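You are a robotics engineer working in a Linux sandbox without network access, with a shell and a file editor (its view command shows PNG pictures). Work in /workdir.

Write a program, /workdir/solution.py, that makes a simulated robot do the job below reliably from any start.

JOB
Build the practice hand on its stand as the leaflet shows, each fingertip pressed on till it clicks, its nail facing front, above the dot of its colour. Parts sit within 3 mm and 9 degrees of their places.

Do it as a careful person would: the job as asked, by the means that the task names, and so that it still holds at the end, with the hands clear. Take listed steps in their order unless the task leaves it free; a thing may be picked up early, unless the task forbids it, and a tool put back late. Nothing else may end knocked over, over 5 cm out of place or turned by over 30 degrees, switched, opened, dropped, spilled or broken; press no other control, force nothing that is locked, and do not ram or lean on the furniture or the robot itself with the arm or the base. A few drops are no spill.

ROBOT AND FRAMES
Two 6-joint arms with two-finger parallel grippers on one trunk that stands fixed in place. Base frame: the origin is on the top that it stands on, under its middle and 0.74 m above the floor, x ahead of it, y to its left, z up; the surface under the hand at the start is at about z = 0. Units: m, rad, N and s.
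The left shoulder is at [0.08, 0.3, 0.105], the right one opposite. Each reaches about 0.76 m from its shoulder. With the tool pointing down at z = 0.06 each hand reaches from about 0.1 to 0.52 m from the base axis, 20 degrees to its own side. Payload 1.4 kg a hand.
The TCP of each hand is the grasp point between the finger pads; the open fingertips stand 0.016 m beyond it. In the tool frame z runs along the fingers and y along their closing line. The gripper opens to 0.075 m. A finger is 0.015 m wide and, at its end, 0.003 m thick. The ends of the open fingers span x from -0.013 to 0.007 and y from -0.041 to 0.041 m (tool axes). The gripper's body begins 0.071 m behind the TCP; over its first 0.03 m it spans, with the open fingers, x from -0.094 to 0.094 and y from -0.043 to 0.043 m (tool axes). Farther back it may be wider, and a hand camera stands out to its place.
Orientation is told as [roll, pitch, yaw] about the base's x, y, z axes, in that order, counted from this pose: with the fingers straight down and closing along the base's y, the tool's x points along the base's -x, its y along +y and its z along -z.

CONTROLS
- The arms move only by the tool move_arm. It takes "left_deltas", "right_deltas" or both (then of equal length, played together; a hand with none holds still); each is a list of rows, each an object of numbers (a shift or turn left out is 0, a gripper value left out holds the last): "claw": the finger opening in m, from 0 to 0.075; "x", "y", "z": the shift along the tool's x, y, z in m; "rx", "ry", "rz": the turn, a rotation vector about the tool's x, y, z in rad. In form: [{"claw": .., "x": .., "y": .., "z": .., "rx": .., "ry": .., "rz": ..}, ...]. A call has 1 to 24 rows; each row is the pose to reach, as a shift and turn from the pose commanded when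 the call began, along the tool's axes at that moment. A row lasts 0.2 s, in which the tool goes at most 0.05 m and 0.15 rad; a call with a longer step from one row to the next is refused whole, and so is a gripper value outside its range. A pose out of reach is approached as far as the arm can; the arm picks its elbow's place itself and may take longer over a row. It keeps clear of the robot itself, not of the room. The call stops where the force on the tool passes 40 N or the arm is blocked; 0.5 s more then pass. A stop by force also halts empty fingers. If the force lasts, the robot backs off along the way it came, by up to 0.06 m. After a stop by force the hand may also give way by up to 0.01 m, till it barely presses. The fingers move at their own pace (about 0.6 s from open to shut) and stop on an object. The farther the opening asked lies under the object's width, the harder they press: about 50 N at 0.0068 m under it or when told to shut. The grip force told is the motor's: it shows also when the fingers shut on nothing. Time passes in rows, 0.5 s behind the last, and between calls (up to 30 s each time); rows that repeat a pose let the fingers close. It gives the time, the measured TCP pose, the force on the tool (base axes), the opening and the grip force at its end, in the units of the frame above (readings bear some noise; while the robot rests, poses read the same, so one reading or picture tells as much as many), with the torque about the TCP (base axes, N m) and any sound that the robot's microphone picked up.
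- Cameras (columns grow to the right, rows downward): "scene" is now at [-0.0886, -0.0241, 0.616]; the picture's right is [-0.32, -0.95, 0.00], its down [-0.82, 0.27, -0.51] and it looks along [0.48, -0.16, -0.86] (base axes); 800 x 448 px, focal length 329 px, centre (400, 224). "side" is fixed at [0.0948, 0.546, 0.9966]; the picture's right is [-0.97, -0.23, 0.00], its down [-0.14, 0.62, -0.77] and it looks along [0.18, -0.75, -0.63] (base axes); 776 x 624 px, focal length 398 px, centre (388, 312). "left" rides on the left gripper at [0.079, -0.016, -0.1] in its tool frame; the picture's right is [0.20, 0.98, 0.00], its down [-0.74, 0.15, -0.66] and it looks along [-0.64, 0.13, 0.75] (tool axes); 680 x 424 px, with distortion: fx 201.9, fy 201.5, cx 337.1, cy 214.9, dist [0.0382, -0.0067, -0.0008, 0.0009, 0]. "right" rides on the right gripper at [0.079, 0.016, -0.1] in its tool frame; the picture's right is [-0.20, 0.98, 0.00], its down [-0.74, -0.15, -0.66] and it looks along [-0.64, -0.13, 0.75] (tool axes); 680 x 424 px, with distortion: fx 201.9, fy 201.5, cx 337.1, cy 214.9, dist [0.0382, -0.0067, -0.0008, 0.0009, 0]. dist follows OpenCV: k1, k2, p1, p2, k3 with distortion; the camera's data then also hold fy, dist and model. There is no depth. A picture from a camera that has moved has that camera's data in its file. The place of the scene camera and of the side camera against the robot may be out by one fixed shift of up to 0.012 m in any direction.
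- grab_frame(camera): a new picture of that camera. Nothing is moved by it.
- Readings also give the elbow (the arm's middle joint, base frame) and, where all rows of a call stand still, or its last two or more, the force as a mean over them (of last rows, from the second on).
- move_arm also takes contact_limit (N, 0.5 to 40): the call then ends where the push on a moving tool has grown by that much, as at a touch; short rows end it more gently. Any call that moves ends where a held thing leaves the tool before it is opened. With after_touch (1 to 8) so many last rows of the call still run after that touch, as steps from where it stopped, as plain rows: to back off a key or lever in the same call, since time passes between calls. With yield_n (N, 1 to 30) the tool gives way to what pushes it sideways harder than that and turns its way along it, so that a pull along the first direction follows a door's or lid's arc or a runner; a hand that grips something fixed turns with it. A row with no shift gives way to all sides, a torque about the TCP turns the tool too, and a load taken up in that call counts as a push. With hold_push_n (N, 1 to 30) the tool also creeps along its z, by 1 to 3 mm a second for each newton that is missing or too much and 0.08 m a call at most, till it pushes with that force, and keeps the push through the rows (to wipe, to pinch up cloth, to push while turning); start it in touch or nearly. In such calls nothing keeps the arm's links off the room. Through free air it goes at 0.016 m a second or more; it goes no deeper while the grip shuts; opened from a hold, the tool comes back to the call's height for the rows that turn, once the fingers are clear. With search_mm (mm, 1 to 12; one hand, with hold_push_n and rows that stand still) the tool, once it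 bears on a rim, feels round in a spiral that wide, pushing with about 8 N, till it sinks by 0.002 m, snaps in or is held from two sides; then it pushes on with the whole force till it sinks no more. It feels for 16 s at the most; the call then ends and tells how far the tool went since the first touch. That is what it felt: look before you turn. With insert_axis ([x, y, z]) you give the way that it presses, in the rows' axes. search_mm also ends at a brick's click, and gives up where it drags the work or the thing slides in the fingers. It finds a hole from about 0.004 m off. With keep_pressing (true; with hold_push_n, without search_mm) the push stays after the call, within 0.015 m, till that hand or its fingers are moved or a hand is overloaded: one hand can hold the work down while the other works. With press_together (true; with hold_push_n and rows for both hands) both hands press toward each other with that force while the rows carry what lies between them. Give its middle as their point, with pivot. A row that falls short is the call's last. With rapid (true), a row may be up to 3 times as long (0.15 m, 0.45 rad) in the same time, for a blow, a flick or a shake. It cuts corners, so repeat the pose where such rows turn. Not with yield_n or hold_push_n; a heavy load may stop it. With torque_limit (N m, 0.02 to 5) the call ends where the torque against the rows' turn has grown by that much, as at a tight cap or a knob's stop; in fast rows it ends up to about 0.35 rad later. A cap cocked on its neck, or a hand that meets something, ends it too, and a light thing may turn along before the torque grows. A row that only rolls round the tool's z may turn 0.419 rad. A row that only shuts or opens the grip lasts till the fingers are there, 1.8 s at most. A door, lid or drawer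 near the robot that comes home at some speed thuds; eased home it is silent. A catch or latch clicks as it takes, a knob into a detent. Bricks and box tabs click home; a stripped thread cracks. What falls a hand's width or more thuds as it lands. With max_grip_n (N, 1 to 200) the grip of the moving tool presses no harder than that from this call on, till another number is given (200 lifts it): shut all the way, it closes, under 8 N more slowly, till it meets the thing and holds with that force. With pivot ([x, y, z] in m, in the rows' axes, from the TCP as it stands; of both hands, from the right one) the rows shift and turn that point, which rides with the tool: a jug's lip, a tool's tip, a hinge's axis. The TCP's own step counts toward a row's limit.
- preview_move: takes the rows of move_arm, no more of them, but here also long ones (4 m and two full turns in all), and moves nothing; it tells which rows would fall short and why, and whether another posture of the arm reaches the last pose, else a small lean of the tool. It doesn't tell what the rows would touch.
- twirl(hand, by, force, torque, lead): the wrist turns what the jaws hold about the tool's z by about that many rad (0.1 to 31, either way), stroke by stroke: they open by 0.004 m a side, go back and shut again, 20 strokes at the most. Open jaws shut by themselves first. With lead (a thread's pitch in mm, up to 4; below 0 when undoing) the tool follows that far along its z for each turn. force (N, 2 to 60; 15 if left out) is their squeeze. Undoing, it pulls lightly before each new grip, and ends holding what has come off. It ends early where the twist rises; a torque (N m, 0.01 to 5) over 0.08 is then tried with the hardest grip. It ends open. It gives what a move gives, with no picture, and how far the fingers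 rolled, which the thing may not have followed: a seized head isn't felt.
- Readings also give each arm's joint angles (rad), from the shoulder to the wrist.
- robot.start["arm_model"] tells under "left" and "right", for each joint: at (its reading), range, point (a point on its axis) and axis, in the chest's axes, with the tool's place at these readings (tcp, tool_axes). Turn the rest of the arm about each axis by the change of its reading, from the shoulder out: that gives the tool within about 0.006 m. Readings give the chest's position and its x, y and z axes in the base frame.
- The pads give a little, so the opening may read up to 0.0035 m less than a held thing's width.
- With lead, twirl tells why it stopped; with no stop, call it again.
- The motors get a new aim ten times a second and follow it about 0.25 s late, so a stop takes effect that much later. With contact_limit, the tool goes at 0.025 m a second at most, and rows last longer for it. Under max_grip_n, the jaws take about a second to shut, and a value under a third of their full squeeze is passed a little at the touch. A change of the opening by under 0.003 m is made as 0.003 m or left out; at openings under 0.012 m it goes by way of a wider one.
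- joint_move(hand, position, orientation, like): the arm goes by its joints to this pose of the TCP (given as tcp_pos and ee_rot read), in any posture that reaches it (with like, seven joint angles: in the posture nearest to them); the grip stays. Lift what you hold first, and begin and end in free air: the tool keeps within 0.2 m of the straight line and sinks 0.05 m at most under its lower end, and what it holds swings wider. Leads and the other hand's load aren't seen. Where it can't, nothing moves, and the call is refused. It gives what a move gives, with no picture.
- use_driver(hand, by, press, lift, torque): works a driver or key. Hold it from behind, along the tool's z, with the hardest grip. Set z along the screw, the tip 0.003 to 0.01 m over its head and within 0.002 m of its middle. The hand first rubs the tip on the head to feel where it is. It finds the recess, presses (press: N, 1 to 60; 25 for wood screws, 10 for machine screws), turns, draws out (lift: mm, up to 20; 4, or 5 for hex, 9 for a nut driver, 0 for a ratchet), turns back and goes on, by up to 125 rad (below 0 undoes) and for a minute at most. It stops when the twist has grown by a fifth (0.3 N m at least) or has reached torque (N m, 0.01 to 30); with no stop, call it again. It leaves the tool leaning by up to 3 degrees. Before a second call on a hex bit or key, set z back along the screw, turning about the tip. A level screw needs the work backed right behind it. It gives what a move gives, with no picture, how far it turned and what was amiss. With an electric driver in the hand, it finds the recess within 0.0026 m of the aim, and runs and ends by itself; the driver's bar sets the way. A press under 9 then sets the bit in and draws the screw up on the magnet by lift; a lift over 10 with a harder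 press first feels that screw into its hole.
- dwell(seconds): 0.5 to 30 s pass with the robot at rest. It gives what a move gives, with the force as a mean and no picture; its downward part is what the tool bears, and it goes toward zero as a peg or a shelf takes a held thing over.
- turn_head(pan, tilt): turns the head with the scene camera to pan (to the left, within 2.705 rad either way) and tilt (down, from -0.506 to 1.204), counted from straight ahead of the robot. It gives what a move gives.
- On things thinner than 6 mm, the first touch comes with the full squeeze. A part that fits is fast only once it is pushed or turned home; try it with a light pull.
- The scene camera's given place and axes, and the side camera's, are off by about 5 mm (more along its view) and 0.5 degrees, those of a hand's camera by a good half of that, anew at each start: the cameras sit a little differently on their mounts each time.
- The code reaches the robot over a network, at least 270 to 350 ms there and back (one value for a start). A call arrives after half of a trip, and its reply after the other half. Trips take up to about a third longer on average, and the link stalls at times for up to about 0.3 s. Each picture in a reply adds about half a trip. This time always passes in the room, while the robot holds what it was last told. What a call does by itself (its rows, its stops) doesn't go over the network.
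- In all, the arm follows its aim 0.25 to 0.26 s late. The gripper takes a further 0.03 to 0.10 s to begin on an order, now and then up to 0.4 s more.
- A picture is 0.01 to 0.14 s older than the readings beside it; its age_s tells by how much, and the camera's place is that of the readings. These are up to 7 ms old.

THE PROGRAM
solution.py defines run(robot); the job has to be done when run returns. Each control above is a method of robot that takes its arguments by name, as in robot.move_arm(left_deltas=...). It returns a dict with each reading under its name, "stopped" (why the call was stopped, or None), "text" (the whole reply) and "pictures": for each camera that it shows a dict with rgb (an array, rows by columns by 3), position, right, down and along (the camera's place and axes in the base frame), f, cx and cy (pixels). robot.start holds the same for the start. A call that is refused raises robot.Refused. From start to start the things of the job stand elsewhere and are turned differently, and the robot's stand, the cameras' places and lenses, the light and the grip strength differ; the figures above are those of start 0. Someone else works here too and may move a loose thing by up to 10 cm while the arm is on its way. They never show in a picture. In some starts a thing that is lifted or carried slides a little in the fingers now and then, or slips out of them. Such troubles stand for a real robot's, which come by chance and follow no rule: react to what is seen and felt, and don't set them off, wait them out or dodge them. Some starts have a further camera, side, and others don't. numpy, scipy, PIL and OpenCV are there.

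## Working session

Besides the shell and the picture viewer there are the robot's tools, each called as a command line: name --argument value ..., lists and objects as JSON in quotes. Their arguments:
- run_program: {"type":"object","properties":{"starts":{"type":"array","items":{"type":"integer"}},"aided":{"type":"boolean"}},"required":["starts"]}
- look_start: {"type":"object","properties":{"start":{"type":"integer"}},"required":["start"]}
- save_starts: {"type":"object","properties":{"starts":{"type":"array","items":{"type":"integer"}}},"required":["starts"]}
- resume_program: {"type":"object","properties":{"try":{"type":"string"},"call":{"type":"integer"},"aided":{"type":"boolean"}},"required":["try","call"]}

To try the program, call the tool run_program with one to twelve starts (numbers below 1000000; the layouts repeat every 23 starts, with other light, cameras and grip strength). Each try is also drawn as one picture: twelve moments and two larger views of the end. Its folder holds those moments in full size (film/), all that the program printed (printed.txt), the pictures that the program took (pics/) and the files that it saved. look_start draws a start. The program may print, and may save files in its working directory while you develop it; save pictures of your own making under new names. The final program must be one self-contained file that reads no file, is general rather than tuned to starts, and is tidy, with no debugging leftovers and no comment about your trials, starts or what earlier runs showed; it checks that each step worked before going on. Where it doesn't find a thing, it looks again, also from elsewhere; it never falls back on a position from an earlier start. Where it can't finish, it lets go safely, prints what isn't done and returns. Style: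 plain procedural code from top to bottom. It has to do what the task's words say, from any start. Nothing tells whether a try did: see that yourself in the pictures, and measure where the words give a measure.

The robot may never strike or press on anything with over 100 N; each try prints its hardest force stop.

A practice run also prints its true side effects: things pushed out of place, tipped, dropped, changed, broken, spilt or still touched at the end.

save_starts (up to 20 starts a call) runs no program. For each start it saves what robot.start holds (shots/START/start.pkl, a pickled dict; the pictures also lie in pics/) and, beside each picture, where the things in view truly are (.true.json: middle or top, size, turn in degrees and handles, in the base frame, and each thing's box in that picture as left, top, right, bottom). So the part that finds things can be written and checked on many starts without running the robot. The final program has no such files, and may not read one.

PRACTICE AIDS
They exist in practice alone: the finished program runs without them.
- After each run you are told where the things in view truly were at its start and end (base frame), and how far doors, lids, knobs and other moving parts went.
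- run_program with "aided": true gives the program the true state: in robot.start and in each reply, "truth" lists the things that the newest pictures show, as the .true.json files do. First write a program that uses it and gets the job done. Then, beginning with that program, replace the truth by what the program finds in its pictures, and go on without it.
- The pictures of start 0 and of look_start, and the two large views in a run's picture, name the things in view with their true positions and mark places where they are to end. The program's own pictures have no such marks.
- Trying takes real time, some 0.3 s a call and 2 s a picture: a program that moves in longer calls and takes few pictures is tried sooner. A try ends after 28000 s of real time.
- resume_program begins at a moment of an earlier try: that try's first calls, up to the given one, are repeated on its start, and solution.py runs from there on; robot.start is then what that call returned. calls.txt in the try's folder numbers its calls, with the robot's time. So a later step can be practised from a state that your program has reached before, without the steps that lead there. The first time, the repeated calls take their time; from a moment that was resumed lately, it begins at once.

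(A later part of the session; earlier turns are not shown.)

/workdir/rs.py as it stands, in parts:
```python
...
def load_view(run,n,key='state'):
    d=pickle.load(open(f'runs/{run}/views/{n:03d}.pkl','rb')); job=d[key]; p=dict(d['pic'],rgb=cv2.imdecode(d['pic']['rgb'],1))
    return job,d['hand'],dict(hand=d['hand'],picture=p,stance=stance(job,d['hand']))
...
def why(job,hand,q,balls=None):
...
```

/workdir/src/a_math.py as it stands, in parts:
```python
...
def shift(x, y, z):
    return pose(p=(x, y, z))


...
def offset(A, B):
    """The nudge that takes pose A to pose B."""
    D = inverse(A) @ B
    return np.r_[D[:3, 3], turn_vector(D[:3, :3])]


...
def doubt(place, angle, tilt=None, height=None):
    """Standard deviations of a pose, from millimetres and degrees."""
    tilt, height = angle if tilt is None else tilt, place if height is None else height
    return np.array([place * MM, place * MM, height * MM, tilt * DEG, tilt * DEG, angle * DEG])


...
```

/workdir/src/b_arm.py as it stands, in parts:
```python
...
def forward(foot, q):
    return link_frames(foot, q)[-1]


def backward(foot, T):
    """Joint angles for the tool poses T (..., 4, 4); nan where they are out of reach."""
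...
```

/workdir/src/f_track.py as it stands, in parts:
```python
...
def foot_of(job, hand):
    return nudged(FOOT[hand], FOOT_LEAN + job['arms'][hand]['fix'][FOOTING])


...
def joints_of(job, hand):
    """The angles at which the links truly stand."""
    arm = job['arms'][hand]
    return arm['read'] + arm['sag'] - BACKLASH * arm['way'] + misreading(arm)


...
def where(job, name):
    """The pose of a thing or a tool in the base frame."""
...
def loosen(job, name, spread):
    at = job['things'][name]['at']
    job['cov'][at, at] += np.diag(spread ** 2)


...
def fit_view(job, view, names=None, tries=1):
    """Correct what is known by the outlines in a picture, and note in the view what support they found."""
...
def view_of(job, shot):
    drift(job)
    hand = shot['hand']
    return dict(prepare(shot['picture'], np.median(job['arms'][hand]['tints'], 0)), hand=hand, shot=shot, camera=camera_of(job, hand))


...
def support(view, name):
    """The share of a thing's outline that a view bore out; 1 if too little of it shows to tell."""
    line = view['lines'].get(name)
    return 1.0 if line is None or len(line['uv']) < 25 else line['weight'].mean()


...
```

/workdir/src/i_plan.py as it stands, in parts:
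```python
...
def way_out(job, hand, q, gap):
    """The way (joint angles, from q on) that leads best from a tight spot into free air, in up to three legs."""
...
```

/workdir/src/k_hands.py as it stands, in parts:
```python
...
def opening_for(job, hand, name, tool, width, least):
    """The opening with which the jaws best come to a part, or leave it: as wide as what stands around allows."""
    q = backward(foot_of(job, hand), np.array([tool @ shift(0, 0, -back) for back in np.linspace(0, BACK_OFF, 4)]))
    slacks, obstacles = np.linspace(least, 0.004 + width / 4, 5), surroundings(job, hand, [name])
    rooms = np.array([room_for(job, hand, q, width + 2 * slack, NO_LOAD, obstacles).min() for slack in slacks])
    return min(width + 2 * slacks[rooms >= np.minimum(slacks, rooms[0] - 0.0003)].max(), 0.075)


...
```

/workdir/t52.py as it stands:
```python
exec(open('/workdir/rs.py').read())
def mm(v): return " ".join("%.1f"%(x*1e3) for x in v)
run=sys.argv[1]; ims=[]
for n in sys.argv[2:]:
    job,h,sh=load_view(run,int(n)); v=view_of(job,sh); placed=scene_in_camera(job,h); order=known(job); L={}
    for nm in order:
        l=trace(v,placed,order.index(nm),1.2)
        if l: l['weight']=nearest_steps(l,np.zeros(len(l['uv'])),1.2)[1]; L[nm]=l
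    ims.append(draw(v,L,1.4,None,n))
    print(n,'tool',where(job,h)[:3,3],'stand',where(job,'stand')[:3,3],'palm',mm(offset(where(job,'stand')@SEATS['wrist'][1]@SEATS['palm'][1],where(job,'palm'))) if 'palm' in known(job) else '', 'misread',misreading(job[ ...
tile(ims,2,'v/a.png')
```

```bash
cd /workdir; python3 lg.py 048 | cut -c1-800
```

```text
## 048_start138 miss[wrist, thumb]; ID wrist 4/8; ID thumb 4/0; wrist R t15 p-0 0.5 L4; palm L t-15 p180 psock > L t40 p180 6.5; palm L t40 p180 0.7; thumb R t20 p-0 0.9; little R t30 p90 1.0; ring R t25 p165 1.7; index R t35 p90 0.9; long R t30 p-15 1.9; red R t15 p-0 1.5 e4.3/4.9 snap 15.5N(1,2); blue R t5 p-0 Nup > L t50 p180 6.5; blue L t50 p180 3.5 e5.6/5.7 snap 17N(1,1); teal R t10 p-0 Nup > L t50 p180 6.1; teal L t50 p180 3.1 e4.7/4.6 snap 17N(1,1); pink R t5 p-0 Nup > L t45 p180 5.8; pink L t45 p180 2.8 e5.0/5.4 snap 20N(0,-0); yellow R t5 p-0 Nup > L t50 p180 6.2; yellow L t50 p180 3.2 e6.4/6.3 snap 26N(0,-0); miss[]; BUILT
   END cpu 117 call 740
## 048_start140 miss[thumb]; ID thumb 4/0; wrist R t60 p180 1.2 L2; palm R t50 p180 1.1 S!; thumb R t10 p150 2.2; little R t25 p-90 0.9; ring R t30 p-165 1.5; index R t25 p-90 0.7; long R t35 p15 1.8; red R t45 p-90 3.2 e4.5/5.5 snap 18.5N(2,0); blue R t20 p-90 2.4 L2 e5.9/5.9 snap 14N(-0,0); teal R t25 p-90 2.7 L2 e5.3/5.6 snap 18.5N(1,1); pink R t20 p-90 3.0 e5.7/6.1 snap 23N(1,1); yellow R t30 p-90 2.5 L2 e5.9/5.8 snap 17N(1,1); miss[]; BUILT
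   END cpu 82 call 557
## 048_start142 miss[wrist, thumb, yellow tip]; ID wrist 4/94; ID thumb 4/0; ID yellow tip 4/91; wrist L t-60 p-90 Nup > R t40 p180 7.0; wrist R t50 p180 1.0 W2; palm L t55 p-0 1.5; thumb R t20 p-0 0.8; little R t30 p-0 0.9; ring R t20 p-0 0.8; index R t25 p-0 0.6; long R t30 p-0 0.9; red R t10 p-0 1.2 e3.9/4.4 snap 12.5N(1,0); blue R t30 p-0 2.4 e3.7/4.2 snap 12.5N(-1,-0); teal R t35 p-0 2.6 e4.7/4.6 snap 18.5N(-0,0); pink R t25 p-0 2.0 e4.3/4.0 snap 24.5N(0,-0); yellow R t55 p-90 Nup > R t35 p-0 8.3; yellow R t35 p-0 3.0 e4.3/4.2 snap 17N(-0,-1); miss[]; BUILT
   END cpu 104 call 600
## 048_start147 miss[wrist, thumb]; ID wrist 4/95; ID thumb 4/0; wrist R t-60 p-90 Nup > R t35 p180 6.6; wrist R t35 p180 0.7 W1; palm R t40 p180 1.4; thumb R t20 p-15 1.6; little R t25 p-90 0.9; ring R t35 p-150 1.8; index R t25 p-90 0.7; long R t25 p-90 2.3; red R t45 p-90 3.0 e4.8/5.9 snap 17N(4,2); blue R t20 p-90 2.4 e6.1/5.9 snap 23N(-0,2); teal R t25 p-90 2.8 e5.6/5.7 snap 21.5N(1,2); pink R t25 p-90 2.9 e5.5/5.3 snap 14N(1,1); yellow R t25 p-90 2.5 e5.5/5.8 snap 18.5N(0,1); miss[]; BUILT
   END cpu 82 call 542
## 048_start148 miss[palm, thumb, pink tip]; ID palm 4/0; ID thumb 4/0; ID None 4; ID pink tip 4/91; wrist R t20 p180 5.0; palm R t25 p-0 0.6; thumb R t15 p-0 1.0; little R t30 p-0 1.0; ring R t20 p180 0.9; index R t25 p-0 0.6; long R t30 p-0 1.0; red R t10 p-0 1.2 e4.6/5.4 snap 21.5N(2,-1); blue R t-0 p90 Nup > L t45 p-90 6.8; blue L t45 p-90 3.8 L2 e6.4/5.7 snap 17N(-0,1); teal R t15 p90 Nup > L t45 p-90 7.1; teal L t45 p-90 4.1 e6.3/5.7 snap 23N(0,2); pink R t80 p-90 Nlie > L t55 p-90 11.0; pink L t55 p-90 4.6 e4.4/4.9 snap 14N(-0,1); yellow R t-0 p90 Nup > L t50 p-90 6.5; yellow L t50 p-90 3.5 e5.1/5.3 snap 18.5N(-1,2); miss[]; BUILT
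   END cpu 132 call 694
## 048_start153 miss[wrist, thumb]; ID thumb 4/0; ID wrist 4/7; wrist R t50 p-105 Nup > R t25 p180 5.3; wrist R t25 p180 0.5 L2; palm R t35 p180 Nup > R t10 p-0 8.5; palm R t10 p-0 1.2; thumb R t20 p180 1.0; little R t20 p-90 1.1; ring R t25 p180 1.1; index R t25 p-0 0.7; long R t35 p-0 1.0; red R t15 p-0 1.8 e5.6/5.8 snap 18.5N(3,1); blue R t25 p15 5.3 W2 e4.1/4.2 snap 20N(-2,-1); teal R t40 p-0 2.6 e5.5/5.0 snap 18.5N(-1,-1); pink R t35 p-0 2.4 e5.2/5.0 snap 20N(-1,-1); yellow R t5 p-90 Nup > R t40 p-0 6.3; yellow R t40 p-0 3.3 L2 e6.4/6.2 snap 21.5N(-0,0); miss[]; BUILT
   END cpu 94 call 642
## 048_start154 miss[wrist]; ID wrist 4/94; wrist R t130 p-90 Nlie > R t55 p-90 Nup > R t20 p-0 13.9; wrist R t60 p-90 Nup > R t25 p180 5.9; wrist R t25 p180 0.6 L4; palm R t30 p180 0.6; thumb R t20 p-0 1.0; little R t30 p-0 0.8; ring R t25 p180 1.0; index R t25 p-0 0.6; long R t30 p-0 0.9; red R t15 p180 1.9 e4.2/5.8 snap 20N(1,1); blue R t25 p180 2.6 e5.4/5.0 snap 12.5N(2,0); teal R t5 p-90 Nup > R t30 p180 5.1; teal R t30 p180 2.1 e6.3/6.3 snap 18.5N(0,1); pink R t25 p-165 5.2 e5.6/5.5 snap 23N(0,-1); yellow R t30 p180 2.3 e3.8/4.2 snap 15.5N(2,-0); miss[]; BUILT
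   END cpu 87 call 632
## 048_start155 miss[thumb, yellow tip, blue tip]; ID blue tip 4/82; ID yellow tip 4/92; ID thumb 4/89; wrist R t40 p180 0.7; palm R t40 p180 0.7; thumb L t-55 p-105 Nup > R t20 p180 13.2; thumb R t20 p180 0.9; little R t30 p-0 0.8; ring R t25 p180 1.0; index R t25 p-0 0.7; long R t30 p-0 0.9 
   TROUBLE RuntimeError('the long finger is not where it was') work:110>build:83>move_part:83>move_part:61>grasp:51>come_near:114><lambda>:51>make_sure:18 cpu 117 call 330
   miss[long finger]; miss[]; long R t45 p-0 1.2 
   TROUBLE RuntimeError('the long finger is not where it was') work:110>build:83>move_part:83>move_part:61>grasp:51>come_near:114><lambda>:51>make_sure:18 cpu 126 call 372
   miss[long finger]; miss[]; long R t30 p15 1.5 
   TROUBLE RuntimeError('the long finger is not where it was') work:110>build:83>move_part:83>move_part:61>grasp:51>come_near:114><lambda>:51>make_sure:18 cpu 135 call 414
   miss[long finger]; miss[]; long R t30 p-15 1.7 
   TROUBLE RuntimeError('the long finger is not where it was') work:110>build:83>move_part:83>move_part:61>grasp:51>come_near:114><lambda>:51>make_sure:18 cpu 144 call 457
   miss[long finger]; miss[]; long R t30 p-0 1.9 
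   TROUBLE RuntimeError('the long finger is not where it was') work:110>build:83>move_part:83>move_part:61>grasp:51>come_near:114><lambda>:51>make_sure:18 cpu 152 call 498
   miss[long finger]; miss[]; long R t60 p-0 2.0 
   TROUBLE RuntimeError('the long finger is not where it was') work:110>build:83>move_part:83>move_part:61>grasp:51>come_near:114><lambda>:51>make_sure:18 cpu 161 call 542
   miss[long finger]; miss[]; long R t25 p30 2.0 
   TROUBLE RuntimeError('the long finger is not where it was') work:110>build:83>move_part:83>move_part:61>grasp:51>come_near:114><lambda>:51>make_sure:18 cpu 170 call 584
   miss[long finger]; miss[]; long R t45 p15 2.2 
   TROUBLE RuntimeError('the long finger is not where it was') work:110>build:83>move_part:83>move_part:61>grasp:51>come_near:114><lambda>:51>make_sure:18 cpu 179 call 627
   miss[long finger]; miss[]; long R t45 p-15 2.2 
   TROUBLE RuntimeError('the long finger is not where it was') work:110>build:83>move_part:83>move_part:61>grasp:51>come_near:114><lambda>:51>make_sure:18 cpu 189 call 670
   miss[long finger]; miss[]; long R t45 p-0 2.2 
   TROUBLE RuntimeError('the long finger is not where it was') work:110>build:83>move_part:83>move_part:61>grasp:51>come_near:114><lambda>:51>make_sure:18 cpu 198 call 710
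   miss[long finger]; miss[]; long R t30 p15 2.5 
   TROUBLE RuntimeError('the long finger is not where it was') work:110>build:83>move_part:83>move_part:61>grasp:51>come_near:114><lambda>:51>make_sure:18 cpu 208 call 756
   miss[long finger]; miss[]; long R t30 p-15 2.7 
   TROUBLE RuntimeError('the long finger is not where it was') work:110>build:83>move_part:83>move_part:61>grasp:51>come_near:114><lambda>:51>make_sure:18 cpu 217 call 797
   miss[long finger]; miss[]; long R t25 p-135 2.8 
   TROUBLE RuntimeError('the long finger is not where it was') work:110>build:83>move_part:83>move_part:61>grasp:52>make_sure:18 cpu 226 call 843
   miss[long finger]; miss[]; long R t30 p-0 2.9 
   TROUBLE RuntimeError('the long finger is not where it was') work:110>build:83>move_part:83>move_part:61>grasp:51>come_near:114><lambda>:51>make_sure:18 cpu 235 call 886
   Not done: long finger, red tip, pink tip, yellow tip, teal tip, blue tip.
   END cpu 235 call 889
```

```bash
cd /workdir; export OMP_NUM_THREADS=1 OPENBLAS_NUM_THREADS=1; sed -n 1,400p runs/048_start155/log.txt | grep -n "look\|PLAN\|RESULT\|TROUBLE\|search" | cut -c1-150 | sed -n 20,110p; cat src/j_find.py src/j_spots.py
```

```text
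35:  look 15 lift? leae 18 palh 88 pal 76 | -0.1 -0.1 0.1 -2.5 1.7 -2.0
36:  look 16 check? leae 33 sta 76 palh 95 wri 82 pal 71 | -0.1 0.1 0.1 1.8 2.4 1.7
37:  look 17 check? leae 31 sta 77 palh 96 wri 77 pal 78 | -0.0 0.0 0.0 1.1 0.7 0.2
38:  look 18 land leae 29 sta 80 palh 96 wri 72 pal 77 | -0.0 0.0 0.0 0.4 0.2 -0.0
40:  look 19 land leae 25 sta 76 palh 97 wri 70 pal 77 | -0.0 0.0 0.0 0.5 0.3 -0.3
45:  look 20 let_go? leae 24 sta 85 palh 95 wri 79 pal 76 
46:RESULT palm SEAT True -0.1 -0.2 -0.0 -14.8 -5.9 2.8 cpu 57 call 157
47:PLAN thumb L t-55 p-105 Nup > R t20 p180 SEAT 13.2 cpu 90 call 157
48:  look 21 <lambda>? leae 41 sta 61 finr 81 palh 83 thu 65 ind 62 lonf 59 rinf 71 lite 50 
49:  look 22 grasp? leae 27 sta 44 finr 81 palh 82 ind 60 lonf 5 rinf 71 lite 34 
51:  look 23 grasp leae 14 sta 38 finr 91 pal 64 ind 51 lonf 4 rinf 70 lite 28 
53:  look 24 grasp leae 16 sta 40 finr 89 ind 52 lonf 3 rinf 70 lite 29 | 0.1 -0.0 0.1 0.0 -0.2 -0.2
55:  look 25 lift? leae 30 sta 68 finr 82 palh 80 thu 56 ind 73 lonf 8 rinf 71 lite 33 | 0.8 0.1 -0.2 -24.7 -7.0 -13.4
56:   search thumb 14 False
57:   search thumb 50 0.42 False
58:  look 26 check? sta 97 finr 76 wri 81 thu 65 ind 68 lonf 13 rinf 73 lite 64 redi 73 pint 78 yelw 75 teat 77 blut 78 | -0.2 -0.0 1.3 9.1 -6.5 10.5
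59:   search thumb 14 False
60:  look 27 land sta 96 finr 64 wri 81 thu 64 ind 68 lonf 10 rinf 71 lite 58 redi 71 pint 77 yelw 69 teat 75 blut 71 | -0.1 -0.1 0.8 4.9 -4.0 12.1
62:  look 28 land sta 94 finr 65 wri 79 thu 62 ind 71 lonf 10 rinf 76 lite 67 redi 68 pint 74 yelw 70 teat 73 blut 74 | -0.1 -0.1 0.6 2.8 -0.7 7.7
65:  look 29 let_go? sta 97 finr 78 wri 85 thu 66 ind 69 lonf 12 rinf 78 lite 66 redi 76 pint 78 yelw 79 teat 78 blut 75 
66:RESULT thumb Nup False -1.9 -1.0 0.1 0.1 -0.3 -7.3 cpu 94 call 192
67:PLAN thumb R t20 p180 SEAT 0.9 cpu 96 call 192
68:  look 30 <lambda>? leae 46 sta 74 finr 84 thu 59 rinf 69 lite 65 redi 57 yelw 64 blut 74 
69:  look 31 grasp? leae 50 sta 67 finr 87 wri 67 thu 57 rinf 72 redi 50 yelw 64 blut 66 
71:  look 32 grasp leae 48 sta 46 finr 95 thu 56 rinf 69 redi 38 yelw 63 blut 59 
73:  look 33 grasp leae 47 sta 43 finr 89 thu 35 rinf 66 redi 56 yelw 66 blut 70 | -0.6 -0.3 0.4 4.7 9.1 -1.4
75:  look 34 lift? leae 47 sta 70 finr 80 thu 37 rinf 72 redi 55 yelw 69 blut 69 | -0.1 0.0 -0.1 8.6 2.0 -7.6
76:  look 35 check? leae 37 sta 77 palh 92 wri 84 pal 80 thu 59 | -0.0 -0.0 0.0 4.1 1.9 1.1
77:  look 36 check? leae 36 sta 77 palh 93 wri 82 pal 77 thu 56 | -0.0 -0.0 -0.0 1.6 2.7 -4.1
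78:  look 37 land leae 31 sta 78 palh 92 wri 76 pal 71 thu 58 | 0.0 -0.0 0.0 -0.2 -1.2 1.4
80:  look 38 land leae 34 sta 78 palh 95 wri 81 pal 66 thu 55 | 0.0 -0.0 0.1 -1.2 0.4 2.0
85:  look 39 let_go? leae 29 sta 77 palh 89 wri 87 pal 77 thu 65 
86:RESULT thumb SEAT True -0.0 0.0 -0.0 -3.7 10.2 1.7 cpu 98 call 227
87:PLAN little finger R t30 p-0 SEAT 0.8 cpu 100 call 227
88:  look 40 <lambda>? finr 70 lonf 21 rinf 70 lite 77 redi 60 pint 69 yelw 65 teat 64 blut 70 
89:  look 41 grasp? finr 75 ind 75 lonf 15 rinf 67 lite 77 redi 61 pint 64 yelw 73 teat 68 blut 72 
91:  look 42 grasp finr 69 lonf 17 rinf 62 lite 75 redi 61 pint 61 teat 64 blut 69 
93:  look 43 grasp finr 72 rinf 52 lite 58 redi 62 pint 64 teat 64 blut 70 | 0.2 -0.2 0.1 4.3 -4.2 1.2
95:  look 44 lift? finr 74 rinf 61 lite 57 redi 61 pint 61 yelw 62 teat 67 blut 67 | 0.1 -0.2 0.2 -5.2 -1.9 -2.1
96:  look 45 check? leae 30 sta 80 palh 93 pal 76 lite 43 | 0.0 0.0 -0.0 0.3 -2.7 -3.8
97:  look 46 check? leae 30 sta 80 palh 94 pal 79 lite 42 | 0.0 0.0 0.0 0.9 -1.5 -2.7
98:   search little finger 14 False
99:  look 47 land leae 29 sta 82 palh 95 pal 79 lite 41 | 0.1 0.0 -0.0 0.2 -2.0 -2.6
101:  look 48 land leae 29 sta 84 palh 94 pal 79 lite 42 | 0.0 -0.0 -0.0 0.3 0.5 -0.8
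105:  look 49 let_go? leae 26 sta 80 palh 89 wri 81 pal 80 thu 72 lite 60 
106:RESULT little finger SEAT True 0.0 0.1 -0.0 1.5 6.2 0.3 cpu 102 call 260
107:PLAN ring finger R t25 p180 SEAT 1.0 cpu 104 call 260
108:  look 50 <lambda>? leae 35 sta 79 finr 80 wri 76 rinf 68 blut 64 
109:  look 51 grasp? leae 34 sta 75 finr 78 rinf 70 yelw 66 blut 54 
111:  look 52 grasp leae 28 sta 71 finr 85 rinf 70 yelw 66 blut 47 
113:  look 53 grasp leae 36 sta 73 finr 84 rinf 58 yelw 68 blut 48 | -0.2 0.2 0.1 -5.4 4.9 -6.5
115:  look 54 lift? leae 39 sta 75 finr 83 wri 84 rinf 55 yelw 68 blut 56 | -0.1 -0.1 -0.0 -3.9 4.2 -4.6
116:  look 55 check? leae 30 sta 87 palh 92 wri 78 pal 80 thu 70 rinf 60 | -0.1 -0.1 -0.1 -2.0 4.9 -4.9
117:  look 56 check? leae 31 sta 87 palh 94 wri 81 pal 77 thu 74 rinf 62 | 0.0 0.0 -0.0 -0.3 0.9 -2.9
118:  look 57 land leae 30 sta 88 palh 94 wri 73 pal 73 thu 64 rinf 52 | 0.0 -0.0 -0.0 -0.0 -0.2 -0.7
120:  look 58 land leae 28 sta 85 palh 94 wri 77 pal 82 thu 70 rinf 49 | 0.1 -0.0 0.0 -0.1 -0.6 -1.3
125:  look 59 let_go? leae 28 sta 84 palh 89 wri 76 pal 76 thu 65 rinf 58 
126:RESULT ring finger SEAT True 0.0 0.0 -0.1 5.3 7.4 -0.9 cpu 106 call 292
127:PLAN index finger R t25 p-0 SEAT 0.7 cpu 107 call 292
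128:  look 60 <lambda>? finr 74 ind 66 lonf 12 redi 50 pint 68 teat 70 blut 61 
129:  look 61 grasp? finr 84 ind 62 lonf 9 redi 46 pint 68 teat 70 
131:  look 62 grasp finr 83 ind 66 lonf 8 redi 50 pint 69 teat 72 
133:  look 63 grasp finr 84 lonf 7 redi 54 pint 67 teat 73 | 0.1 0.4 0.1 9.5 -1.6 -1.8
135:  look 64 lift? finr 78 ind 51 lonf 5 redi 43 pint 62 teat 69 | 0.1 0.0 0.1 -3.2 -0.8 -9.1
136:   search index finger 14 False
137:   search index finger 50 0.42 False
138:   search index finger 100 0.42 False
139:  look 65 check? leae 34 sta 79 palh 94 wri 73 pal 68 thu 60 ind 50 | -0.1 0.1 -0.0 0.7 0.5 -4.7
140:  look 66 check? leae 34 sta 80 palh 95 wri 73 pal 71 thu 66 ind 55 | -0.0 0.0 -0.0 -0.8 -1.6 -3.3
141:   search index finger 14 False
142:   search index finger 50 0.42 False
143:  look 67 land leae 30 sta 80 palh 91 wri 75 pal 73 thu 70 ind 46 | -0.1 0.0 0.0 -0.6 1.0 -1.3
145:  look 68 land leae 34 sta 79 palh 93 wri 72 pal 71 thu 68 ind 49 | -0.0 0.0 -0.0 -0.7 -1.1 -0.5
150:  look 69 let_go? leae 30 sta 78 palh 92 wri 82 pal 71 thu 73 ind 59 rinf 58 
151:RESULT index finger SEAT True -0.0 0.0 0.0 -2.7 -0.5 0.5 cpu 115 call 326
152:PLAN long finger R t30 p-0 SEAT 0.9 cpu 117 call 326
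153:  look 70 <lambda>? finr 75 lonf 7 redi 55 pint 68 teat 65 blut 64 
154:TROUBLE RuntimeError('the long finger is not where it was') work:110>build:83>move_part:83>move_part:61>grasp:51>come_near:114><lambda>:51>make_su
157:PLAN long finger R t45 p-0 SEAT 1.2 cpu 125 call 368
158:  look 71 <lambda>? finr 75 lonf 10 redi 53 pint 61 teat 67 blut 69 
159:TROUBLE RuntimeError('the long finger is not where it was') work:110>build:83>move_part:83>move_part:61>grasp:51>come_near:114><lambda>:51>make_su
162:PLAN long finger R t30 p15 SEAT 1.5 cpu 135 call 410
163:  look 72 <lambda>? finr 79 lonf 12 redi 53 pint 60 teat 64 blut 66 
164:TROUBLE RuntimeError('the long finger is not where it was') work:110>build:83>move_part:83>move_part:61>grasp:51>come_near:114><lambda>:51>make_su
167:PLAN long finger R t30 p-15 SEAT 1.7 cpu 143 call 453
168:  look 73 <lambda>? finr 68 lonf 13 redi 55 pint 61 yelw 74 teat 65 blut 69 
169:TROUBLE RuntimeError('the long finger is not where it was') work:110>build:83>move_part:83>move_part:61>grasp:51>come_near:114><lambda>:51>make_su
172:PLAN long finger R t30 p-0 SEAT 1.9 cpu 152 call 494
173:  look 74 <lambda>? finr 77 lonf 13 redi 54 pint 66 teat 72 blut 64 
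174:TROUBLE RuntimeError('the long finger is not where it was') work:110>build:83>move_part:83>move_part:61>grasp:51>come_near:114><lambda>:51>make_su
177:PLAN long finger R t60 p-0 SEAT 2.0 cpu 161 call 538


# ---------------------------------------------------------------- finding things

SURVEYS = {hand: [np.array([swivel * SIDE[hand], -0.1, 1.3, 1.5, 0.55 * side * SIDE[hand], -1.95 * side * SIDE[hand]])
                  for swivel, side in ((1.3, 1), (0.6, 1), (-0.1, 1), (-0.75, 1), (-0.5, -1), (0.4, -1))] for hand in HANDS}


def rise(job, hand):
    """Lift the tool straight up, to above everything on the table."""
    now, q = where(job, hand), joints_of(job, hand)
    across = turn(EZ * q[0])[:, 1]
    height = np.linspace(0, max(0.34 - now[2, 3], 0), 12)[1:]
    follow(job, hand, backward(foot_of(job, hand), np.array([pose(turn(-across * 3.6 * h) @ now[:3, :3], now[:3, 3] + h * EZ) for h in height])))


def swing_to(job, hand, goal):
    """Go from one high posture to another, with the jaws kept up on the way."""
    path = between(joints_of(job, hand), goal, 0.04)[1:]
    path[:-1, 3] = np.minimum(path[:-1, 3], 1.1 + 0.25 * abs(path[:-1, 5]))
    follow(job, hand, path)


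def viewpoint(job, hand, target, distance, side):
    """Joint angles that show the target to the hand's camera from about that side (a unit vector); None if there are none."""
    random, count = job['random'], 1200
    back = unit(side + random.normal(0, 0.15, (count, 3)))
    ray = unit(np.c_[random.uniform(-0.5, 0.5, count), random.uniform(-0.55, 0, count), np.ones(count)])

    def axes(z, other):
        x = unit(np.cross(other, z))
        return np.stack([x, np.cross(z, x), z], -1)

    cameras = np.tile(np.eye(4), (count, 1, 1))
    cameras[:, :3, :3] = axes(-back, random.normal(size=(count, 3))) @ axes(ray, EY).transpose(0, 2, 1)
    cameras[:, :3, 3] = target + distance * back
    q = backward(foot_of(job, hand), cameras @ inverse(mount_of(job, hand)))
    room = room_for(job, hand, q, job['arms'][hand]['gap'], load_of(job, hand), surroundings(job, hand))
    cost = 2 * norm(back - side) + norm((q - joints_of(job, hand)) * JOINT_REACH) + 0.5 * norm(ray - unit(EZ - 0.25 * EY))
    return q[np.where(room > FREE, cost, np.inf).argmin()] if (room > FREE).any() else None


# ---------------------------------------------------------------- finding parts that lie about

def unexplained(job, view):
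    """How much each pixel looks like a part that is not known yet; nan where a known thing could look the same."""
    add_known(job, view)
    nails = np.max([view['like'][colour] for colour, _ in TIPS.values()], 0) * ~grown(view['colour'] == PURPLE, 3)
    masked = grown(np.isin(view['colour'], (WHITE, *HUES)), 3) | (view['free'] == 0)
    return np.where(masked, np.float32('nan'), np.maximum(view['like'][SKIN], nails))


def find_spots(job, shots):
    """Lumps within reach at which the pictures agree on a part's colours, the surest first."""
    grid = np.array([level_grid((0.3, 0), 0.9, 0.005, z)[:, 90:280] for z in (0.012, 0.028, 0.045, 0.065, 0.085)])
    votes = np.zeros((2,) + grid.shape[:-1], np.float32)
    for view in revisit(job, shots):
        image = unexplained(job, view)
        seen = seen_at(view, grid, np.where(np.isnan(image), image, cv2.dilate(np.nan_to_num(image), np.ones((3, 3), np.uint8))))
        weight = ramp(norm(grid - view['camera'][:3, 3]), 0.9, 0.5) * ~np.isnan(seen)
        votes += [weight * np.nan_to_num(seen), weight]
    reached = np.min([norm(grid - FOOT[hand][:3, 3]) for hand in HANDS], 0) < 0.72
    share, spots = reached * votes[0] / (votes[1] + 1), []
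    while share.max() > 0.45:
        at = np.unravel_index(share.argmax(), share.shape)
        labels = ndimage.label(share > 0.8 * share[at], np.ones((3, 3, 3)))[0]
        lump = grid[labels == labels[at]]
        middle = lump.mean(0)
        spots.append(dict(middle=middle, radius=np.clip(norm(lump - middle).max(), 0.02, 0.08), share=share[at]))
        share[norm((grid - middle)[..., :2]) < spots[-1]['radius'] + 0.02] = 0
    return spots


def tangent_planes(view, image, spot):
    """Planes through the camera (outward normal, offset, weight) that touch the blob which a view shows at a spot."""
    local = carry(inverse(view['camera']), spot['middle'])
    uv, reach = pixels(view, local), spot['radius'] / max(local[2], 0.05) * view['f'][0]
    labels, count = ndimage.label(grown(np.nan_to_num(image) > 0.4, 1))
    v, u = np.nonzero(np.nan_to_num(image) > 0.4)
    votes = np.bincount(labels[v, u], norm(np.c_[u, v] - uv) < 0.8 * reach, count + 1)
    blob = np.c_[u, v][votes[labels[v, u]] > max(0.2 * votes.max(), 6)]
    if not len(blob):
        return np.zeros((0, 5))
    angles = np.arange(0, 360, 22.5) * DEG
    ways = np.c_[np.cos(angles), np.sin(angles)]
    touch = blob[(blob @ ways.T).argmax(0)]
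    rays = rays_at(view, touch + 0.5 * ways)
    normals = unit(np.c_[ways, -(ways * rays[:, :2]).sum(1)]) @ view['camera'][:3, :3].T
    free = ~grown(np.isnan(image), 2)[touch[:, 1], touch[:, 0]]
    return np.c_[normals, normals @ view['camera'][:3, 3], np.full(len(ways), 1 / (0.0008 + 0.005 * norm(local)))][free]


def touching_poses(name, planes, ground, turns):
    """For each turn of a part, the place at which it best touches the planes and the ground, and the misfit."""
    coloured, whole = (SHAPES[name][key].astype(np.float32) for key in ('coloured', 'hull'))
    normals, weights = np.vstack([planes[:, :3], -EZ]), np.r_[planes[:, 4], 1 / 0.001]
    reach = [(normal @ turns).astype(np.float32) @ points.T for normal, points in zip(normals, [coloured] * len(planes) + [whole])]
    left, weight = np.r_[planes[:, 3], -ground] - np.array([each.max(1) for each in reach]).T, np.ones((len(turns), 1))
    for _ in range(3):
        weighted = (weight * weights ** 2)[..., None] * normals
        places = np.linalg.solve(weighted.transpose(0, 2, 1) @ normals + np.eye(3), weighted.transpose(0, 2, 1) @ left[..., None])[..., 0]
        errors = (left - places @ normals.T) * weights
        weight = 1 / (1 + errors ** 2 / 4)
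    return places, np.log1p(errors ** 2 / 4).mean(1)


def guesses_for(job, name, planes, ground):
    """The different poses in which a part fits best between the planes, as (misfit, name, pose)."""
    random = job['random']
    turns = Rotation.from_quat(random.normal(size=(5000, 4))).as_matrix()
    for spread in (0.12, 0.04):
        best = turns[touching_poses(name, planes, ground, turns)[1].argsort()[:300]]
        turns = np.vstack([best, np.repeat(best, 9, 0) @ Rotation.from_rotvec(random.normal(0, spread, (2700, 3))).as_matrix()])
    places, misfits = touching_poses(name, planes, ground, turns)
    guesses = []
    while len(guesses) < 12 and np.isfinite(misfits.min()):
        k = misfits.argmin()
        guesses.append((misfits[k], name, pose(turns[k], places[k])))
        for T in alike(name, guesses[-1][2]):
            misfits[np.einsum('nij,ij->n', turns, T[:3, :3]) > 1 + 2 * np.cos(28 * DEG)] = np.inf
    return guesses


def close_shots(job, target, sides, least=0.12):
    """Pictures of a target from these sides, by the hand that gets nearest."""
    def nearest(hand, side):
        tried = ((distance, viewpoint(job, hand, target, distance, side)) for distance in least + np.array([0, 0.03, 0.06, 0.1, 0.15, 0.21, 0.28]))
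        return next((each for each in tried if each[1] is not None), (1, None))

    ways = {hand: [nearest(hand, side) for side in sides(unit((FOOT[hand][:3, 3] - target) * [1, 1, 0]))] for hand in HANDS}
    hand, shots = min(HANDS, key=lambda hand: sum(distance for distance, _ in ways[hand])), []
    for _, q in ways[hand]:
        if q is not None and attempt(travel, job, hand, q):
            shots.append(take_shot(job, hand))
    return shots


def settle(job, name):
    """A loose part rests on the ground, and is plumb if it stands."""
    rows = slice(2, 5 if is_upright(name, where(job, name)) else 3)
    loosen(job, name, doubt(0, 0, tilt=6) * (rows.stop == 5))
    for _ in range(2):
        T = where(job, name)
        error = np.r_[0, 0, -height_of(job, name, T), np.cross(T[:3, 2], EZ)]
        correct(job, slopes_of(job, name, shift(*T[:3, 3]))[rows], error[rows], np.diag(doubt(0.5, 0.6)[rows] ** 2))


def identify(job, spot, shots):
    """Find out which of the missing parts lies at a spot, and how."""
    planes = [np.zeros((0, 5))]
    for view in revisit(job, shots):
        fit_view(job, view, tries=3)
        planes.append(tangent_planes(view, unexplained(job, view), spot))
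    planes = np.vstack(planes)
    if len(planes) < 20:
        return None
    guesses = [each for name in missing(job) for each in guesses_for(job, name, planes, ground_at(job, spot['middle']))]
    guesses.sort(key=lambda each: each[0])
    guesses = [(name, None, T) for misfit, name, T in guesses[:24] if misfit < 1.5 * guesses[0][0] + 0.1]
    shares, poses = try_guesses(job, shots, guesses, doubt(2.5, 9))
    if shares.max() < 0.42:
        return None
    name = guesses[shares.argmax()][0]
    put(job, name, None, poses[shares.argmax()], doubt(2, 3))
    if is_upright(name, where(job, name)):
        settle(job, name)
    return name


def missing(job):
    return [name for name in SEATS if name not in known(job)]


def find_loose(job, shots):
    """Have a close look at each lump of the parts' colours, till no part is missing."""
    seen, guard = [], [post(*where(job, 'stand')[:2, 3], 0, 0.25, 0.07)] * bool(job['tried'])
    while missing(job) and len(seen) < 10:
        spots = find_spots(job, shots)
        job['room'] = guard + [post(*spot['middle'][:2], 0, 0.04 + spot['radius'], spot['radius']) for spot in spots if spot['share'] > 0.6]
        fresh = [spot for spot in spots if all(norm(spot['middle'] - place) > 0.015 for place in seen)]
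        if not fresh:
            break
        seen.append(fresh[0]['middle'])
        close = close_shots(job, seen[-1], lambda home: [EZ] + [unit(EZ + turn(EZ * angle) @ home) for angle in (1.2, 0, -1.2)])
        name = identify(job, fresh[0], close)
        if name in FINGERS:
            T = where(job, name)
            ends = [unit(end * T[:3, 2] + 0.45 * EZ) for end in (1, -1) if end * T[2, 2] > -0.5]
            find_roll(job, close + close_shots(job, T[:3, 3], lambda _: ends), name)
    job['room'] = job['room'][len(guard):] * bool(missing(job))


def beyond(job, names, points):
    """How far points lie outside the area that these things and the arms' feet span on the table."""
    corners = [carry(where(job, name), SHAPES[name]['hull']) for name in names] + [foot[:3, 3] for foot in FOOT.values()]
    sides = ConvexHull(np.vstack(corners)[:, :2]).equations
    return (points[..., :2] @ sides[:, :2].T + sides[:, 2]).max(-1)


def map_clutter(job, shots):
    """Map how high the things reach that are no part of the job; pale ones do not show, and may stand anywhere outside the work area."""
    levels = np.array([0.025, 0.05, 0.08, 0.11, 0.14, 0.18])
    grid = np.array([level_grid((0, 0), 50 * CELL, CELL, z) for z in levels])
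    votes = np.zeros((2,) + grid.shape[:-1])
    for view in revisit(job, shots):
        add_known(job, view)
        foreign = ((view['like'][WHITE] < -4.5) | (view['depth'] > 0.4)) & (view['like'][SKIN] < 0.2)
        seen = seen_at(view, grid, (foreign & (view['colour'] < 0)).astype(np.float32))
        votes += [seen > 0.5, seen <= 0.5]
    robot = [norm((grid - foot[:3, 3])[..., :2]) for foot in (np.eye(4), *FOOT.values())]
    filled = np.cumprod((votes[0] > 1) & (votes[1] < 0.3 * votes[0]) & (np.min(robot, 0) > 0.13), 0)
    outside = beyond(job, set(known(job)) - {'leaflet'}, grid[0])
    job['clutter'] = np.maximum((filled * levels[:, None, None]).max(0), 0.1 * ramp(outside, 0.11, 0.2)).astype(np.float32)
    for drop in (0.01, 0.04, 0.08):
        job['clutter'] = np.maximum(job['clutter'], cv2.dilate(job['clutter'], np.ones((3, 3), np.uint8)) - drop)
```

```bash
cd /workdir; export OMP_NUM_THREADS=1 OPENBLAS_NUM_THREADS=1; python3 t52.py 048_start155 21 22 26 70; cat > t55.py <<'EOF'
exec(open('/workdir/rs.py').read())
def mm(v): return " ".join("%.1f"%(x*1e3) for x in v)
run='048_start155'
for n in (21,22,23,24,25):
    job,h,sh=load_view(run,n); print(n,h,why(job,h,joints_of(job,h)))
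job,h,sh=load_view(run,21)
_,more=pickle.load(open(f'runs/{run}/cp_157.pkl','rb')); hand,name,grip,place=more['move']
T=where(job,name)@grip['tool']@shift(0,0,-BACK_OFF); claw=opening_for(job,hand,name,T@shift(0,0,BACK_OFF),grip['width'],SLACK)
ch=way_out(job,h,backward(foot_of(job,h),T),claw)
for q in ch: print(mm(forward(foot_of(job,h),q)[:3,3]),why(job,h,q,claw))
print('at',mm(where(job,h)[:3,3]))
for n in (26,70):
    job,h,sh=load_view(run,n); v=view_of(job,sh); nom=where(job,'long finger')
    loosen(job,'long finger',doubt(2,8,tilt=8,height=2)); fit_view(job,v,['long finger'],40); print(n,mm(offset(nom,where(job,'long finger'))),support(v,'long finger'))
EOF
python3 t55.py; grep -n "def check_things" -B3 -A32 src/j_plates.py; grep -n "def expected_place" -A10 src/j_plates.py; grep -n "def doubt" -A6 src/a_math.py
```

```text
21 tool [ 0.07  -0.146  0.077] stand [ 0.409 -0.248  0.024] palm 0.2 -0.2 -0.2 -4.8 -4.1 -9.8 misread [ 0.008  0.006 -0.007  0.021  0.01   0.066]
22 tool [ 0.068 -0.12   0.052] stand [ 0.409 -0.248  0.024] palm 0.2 -0.1 -0.2 -4.2 -4.1 -9.2 misread [ 0.008  0.005 -0.007  0.021  0.011  0.067]
26 tool [ 0.303 -0.056  0.079] stand [ 0.408 -0.248  0.024] palm 0.3 -0.1 -0.2 -4.2 -5.7 -8.9 misread [ 0.014  0.006 -0.009  0.022  0.011  0.065]
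70 tool [ 0.117 -0.117  0.115] stand [ 0.409 -0.249  0.024] palm 0.9 -0.7 0.2 -1.8 -2.2 -19.4 misread [ 0.012 -0.     0.002 -0.036  0.005 -0.023]
21 left (np.float64(23.5), array([-1.52,  0.32,  1.7 ,  0.54,  0.17,  0.22]), {'robot': 23.5, 'thumb/grip': 24.5, 'long finger/grip': 28.9})
22 left (np.float64(2.5), array([-1.52,  0.27,  1.86,  0.45,  0.17,  0.23]), {'robot': 17.2, 'finger holder/grip': 20.2, 'thumb/grip': 6.1, 'index finger/grip': 19.5, 'long finger/grip': 2.5, 'little finger/grip': 28.3})
23 left (np.float64(-0.2), array([-1.53,  0.32,  1.86,  0.4 ,  0.16,  0.22]), {'robot': 8.1, 'finger holder/grip': 2.9, 'thumb/grip': 0.7, 'index finger/grip': 16.6, 'long finger/grip': -0.2, 'little finger/grip': 17.8, 'clutter/grip': 18.9})
24 left (np.float64(1.2), array([-1.53,  0.32,  1.86,  0.4 ,  0.17,  0.22]), {'robot': 4.3, 'finger holder/grip': 1.2, 'index finger/grip': 18.0, 'long finger/grip': 4.0, 'little finger/grip': 22.1, 'clutter/grip': 17.2})
25 left (np.float64(7.5), array([-1.52,  0.29,  1.79,  0.5 ,  0.17,  0.22]), {'robot': 7.5, 'finger holder/grip': 25.2, 'long finger/grip': 11.3})
68.8 -118.6 53.6 (np.float64(2.2), array([-1.52,  0.26,  1.86,  0.46,  0.17,  0.23]), {'robot': 18.3, 'finger holder/grip': 21.4, 'thumb/grip': 8.3, 'index finger/grip': 19.1, 'long finger/grip': 2.2, 'little finger/grip': 28.2})
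69.1 -123.6 58.6 (np.float64(6.1), array([-1.52,  0.27,  1.83,  0.48,  0.17,  0.23]), {'robot': 19.8, 'finger holder/grip': 26.4, 'thumb/grip': 9.8, 'index finger/grip': 25.7, 'long finger/grip': 6.1, 'little finger/grip': 27.4})
69.3 -128.5 63.5 (np.float64(10.7), array([-1.52,  0.29,  1.79,  0.51,  0.17,  0.23]), {'robot': 21.6, 'thumb/grip': 12.9, 'long finger/grip': 10.7, 'little finger/grip': 28.4})
69.6 -133.5 68.5 (np.float64(16.0), array([-1.52,  0.3 ,  1.75,  0.53,  0.17,  0.23]), {'robot': 23.8, 'thumb/grip': 16.6, 'long finger/grip': 16.0})
69.8 -138.4 73.4 (np.float64(20.9), array([-1.52,  0.32,  1.71,  0.56,  0.17,  0.23]), {'robot': 26.2, 'thumb/grip': 20.9, 'long finger/grip': 22.1})
70.1 -143.4 78.4 (np.float64(25.9), array([-1.52,  0.33,  1.67,  0.58,  0.17,  0.23]), {'robot': 26.4, 'thumb/grip': 25.9, 'long finger/grip': 28.6})
at 69.8 -145.9 76.9
26 0.4 -1.1 -0.3 157.1 6.0 10.7 0.7410999800050614
70 0.0 -1.6 0.8 165.1 -10.3 -12.7 0.7320609451331266
165-    return np.array([telling.sum(), shown]) * 100 / len(points)
166-
167-
168:def check_things(job, shots, names):
169-    """Forget those of these things that the pictures do not bear out."""
170-    fit_all(job, shots)
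171-    order, counts = known(job), 0
172-    for view in revisit(job, shots):
173-        placed = scene_in_camera(job, view['hand'])
174-        counts = counts + np.array([(filling if name in job['placed'] else backing)(view, placed, order.index(name)) for name in names])
175-    for name, (count, shown) in zip(names, counts):
176-        gone = shown + 4 < 0.3 * count if name in job['placed'] else shown < 0.25 * (count + 10)
177-        if gone or job['things'][name]['on'] not in (None, *known(job)):
178-            forget(job, name)
148:def expected_place(job, name):
149-    """Where a part should be: what it rides on, its pose there and the spread of that."""
150-    if name not in job['placed']:
151-        return *STORES[name], IN_SOCKET
152-    on, seat = SEATS[name]
153-    return (on, seat, IN_SOCKET) if name in job['done'] else (on, seat @ shift(0, 0, 0.004), doubt(0.5, 2, height=2))
154-
155-
156-def filling(view, placed, k):
157-    """At how many points only placed shape k would show its colours in a view, and at how many they do show."""
158-    shape, T = placed[k]
72:def doubt(place, angle, tilt=None, height=None):
73-    """Standard deviations of a pose, from millimetres and degrees."""
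74-    tilt, height = angle if tilt is None else tilt, place if height is None else height
75-    return np.array([place * MM, place * MM, height * MM, tilt * DEG, tilt * DEG, angle * DEG])
76-
77-
78-def norm(v):
```

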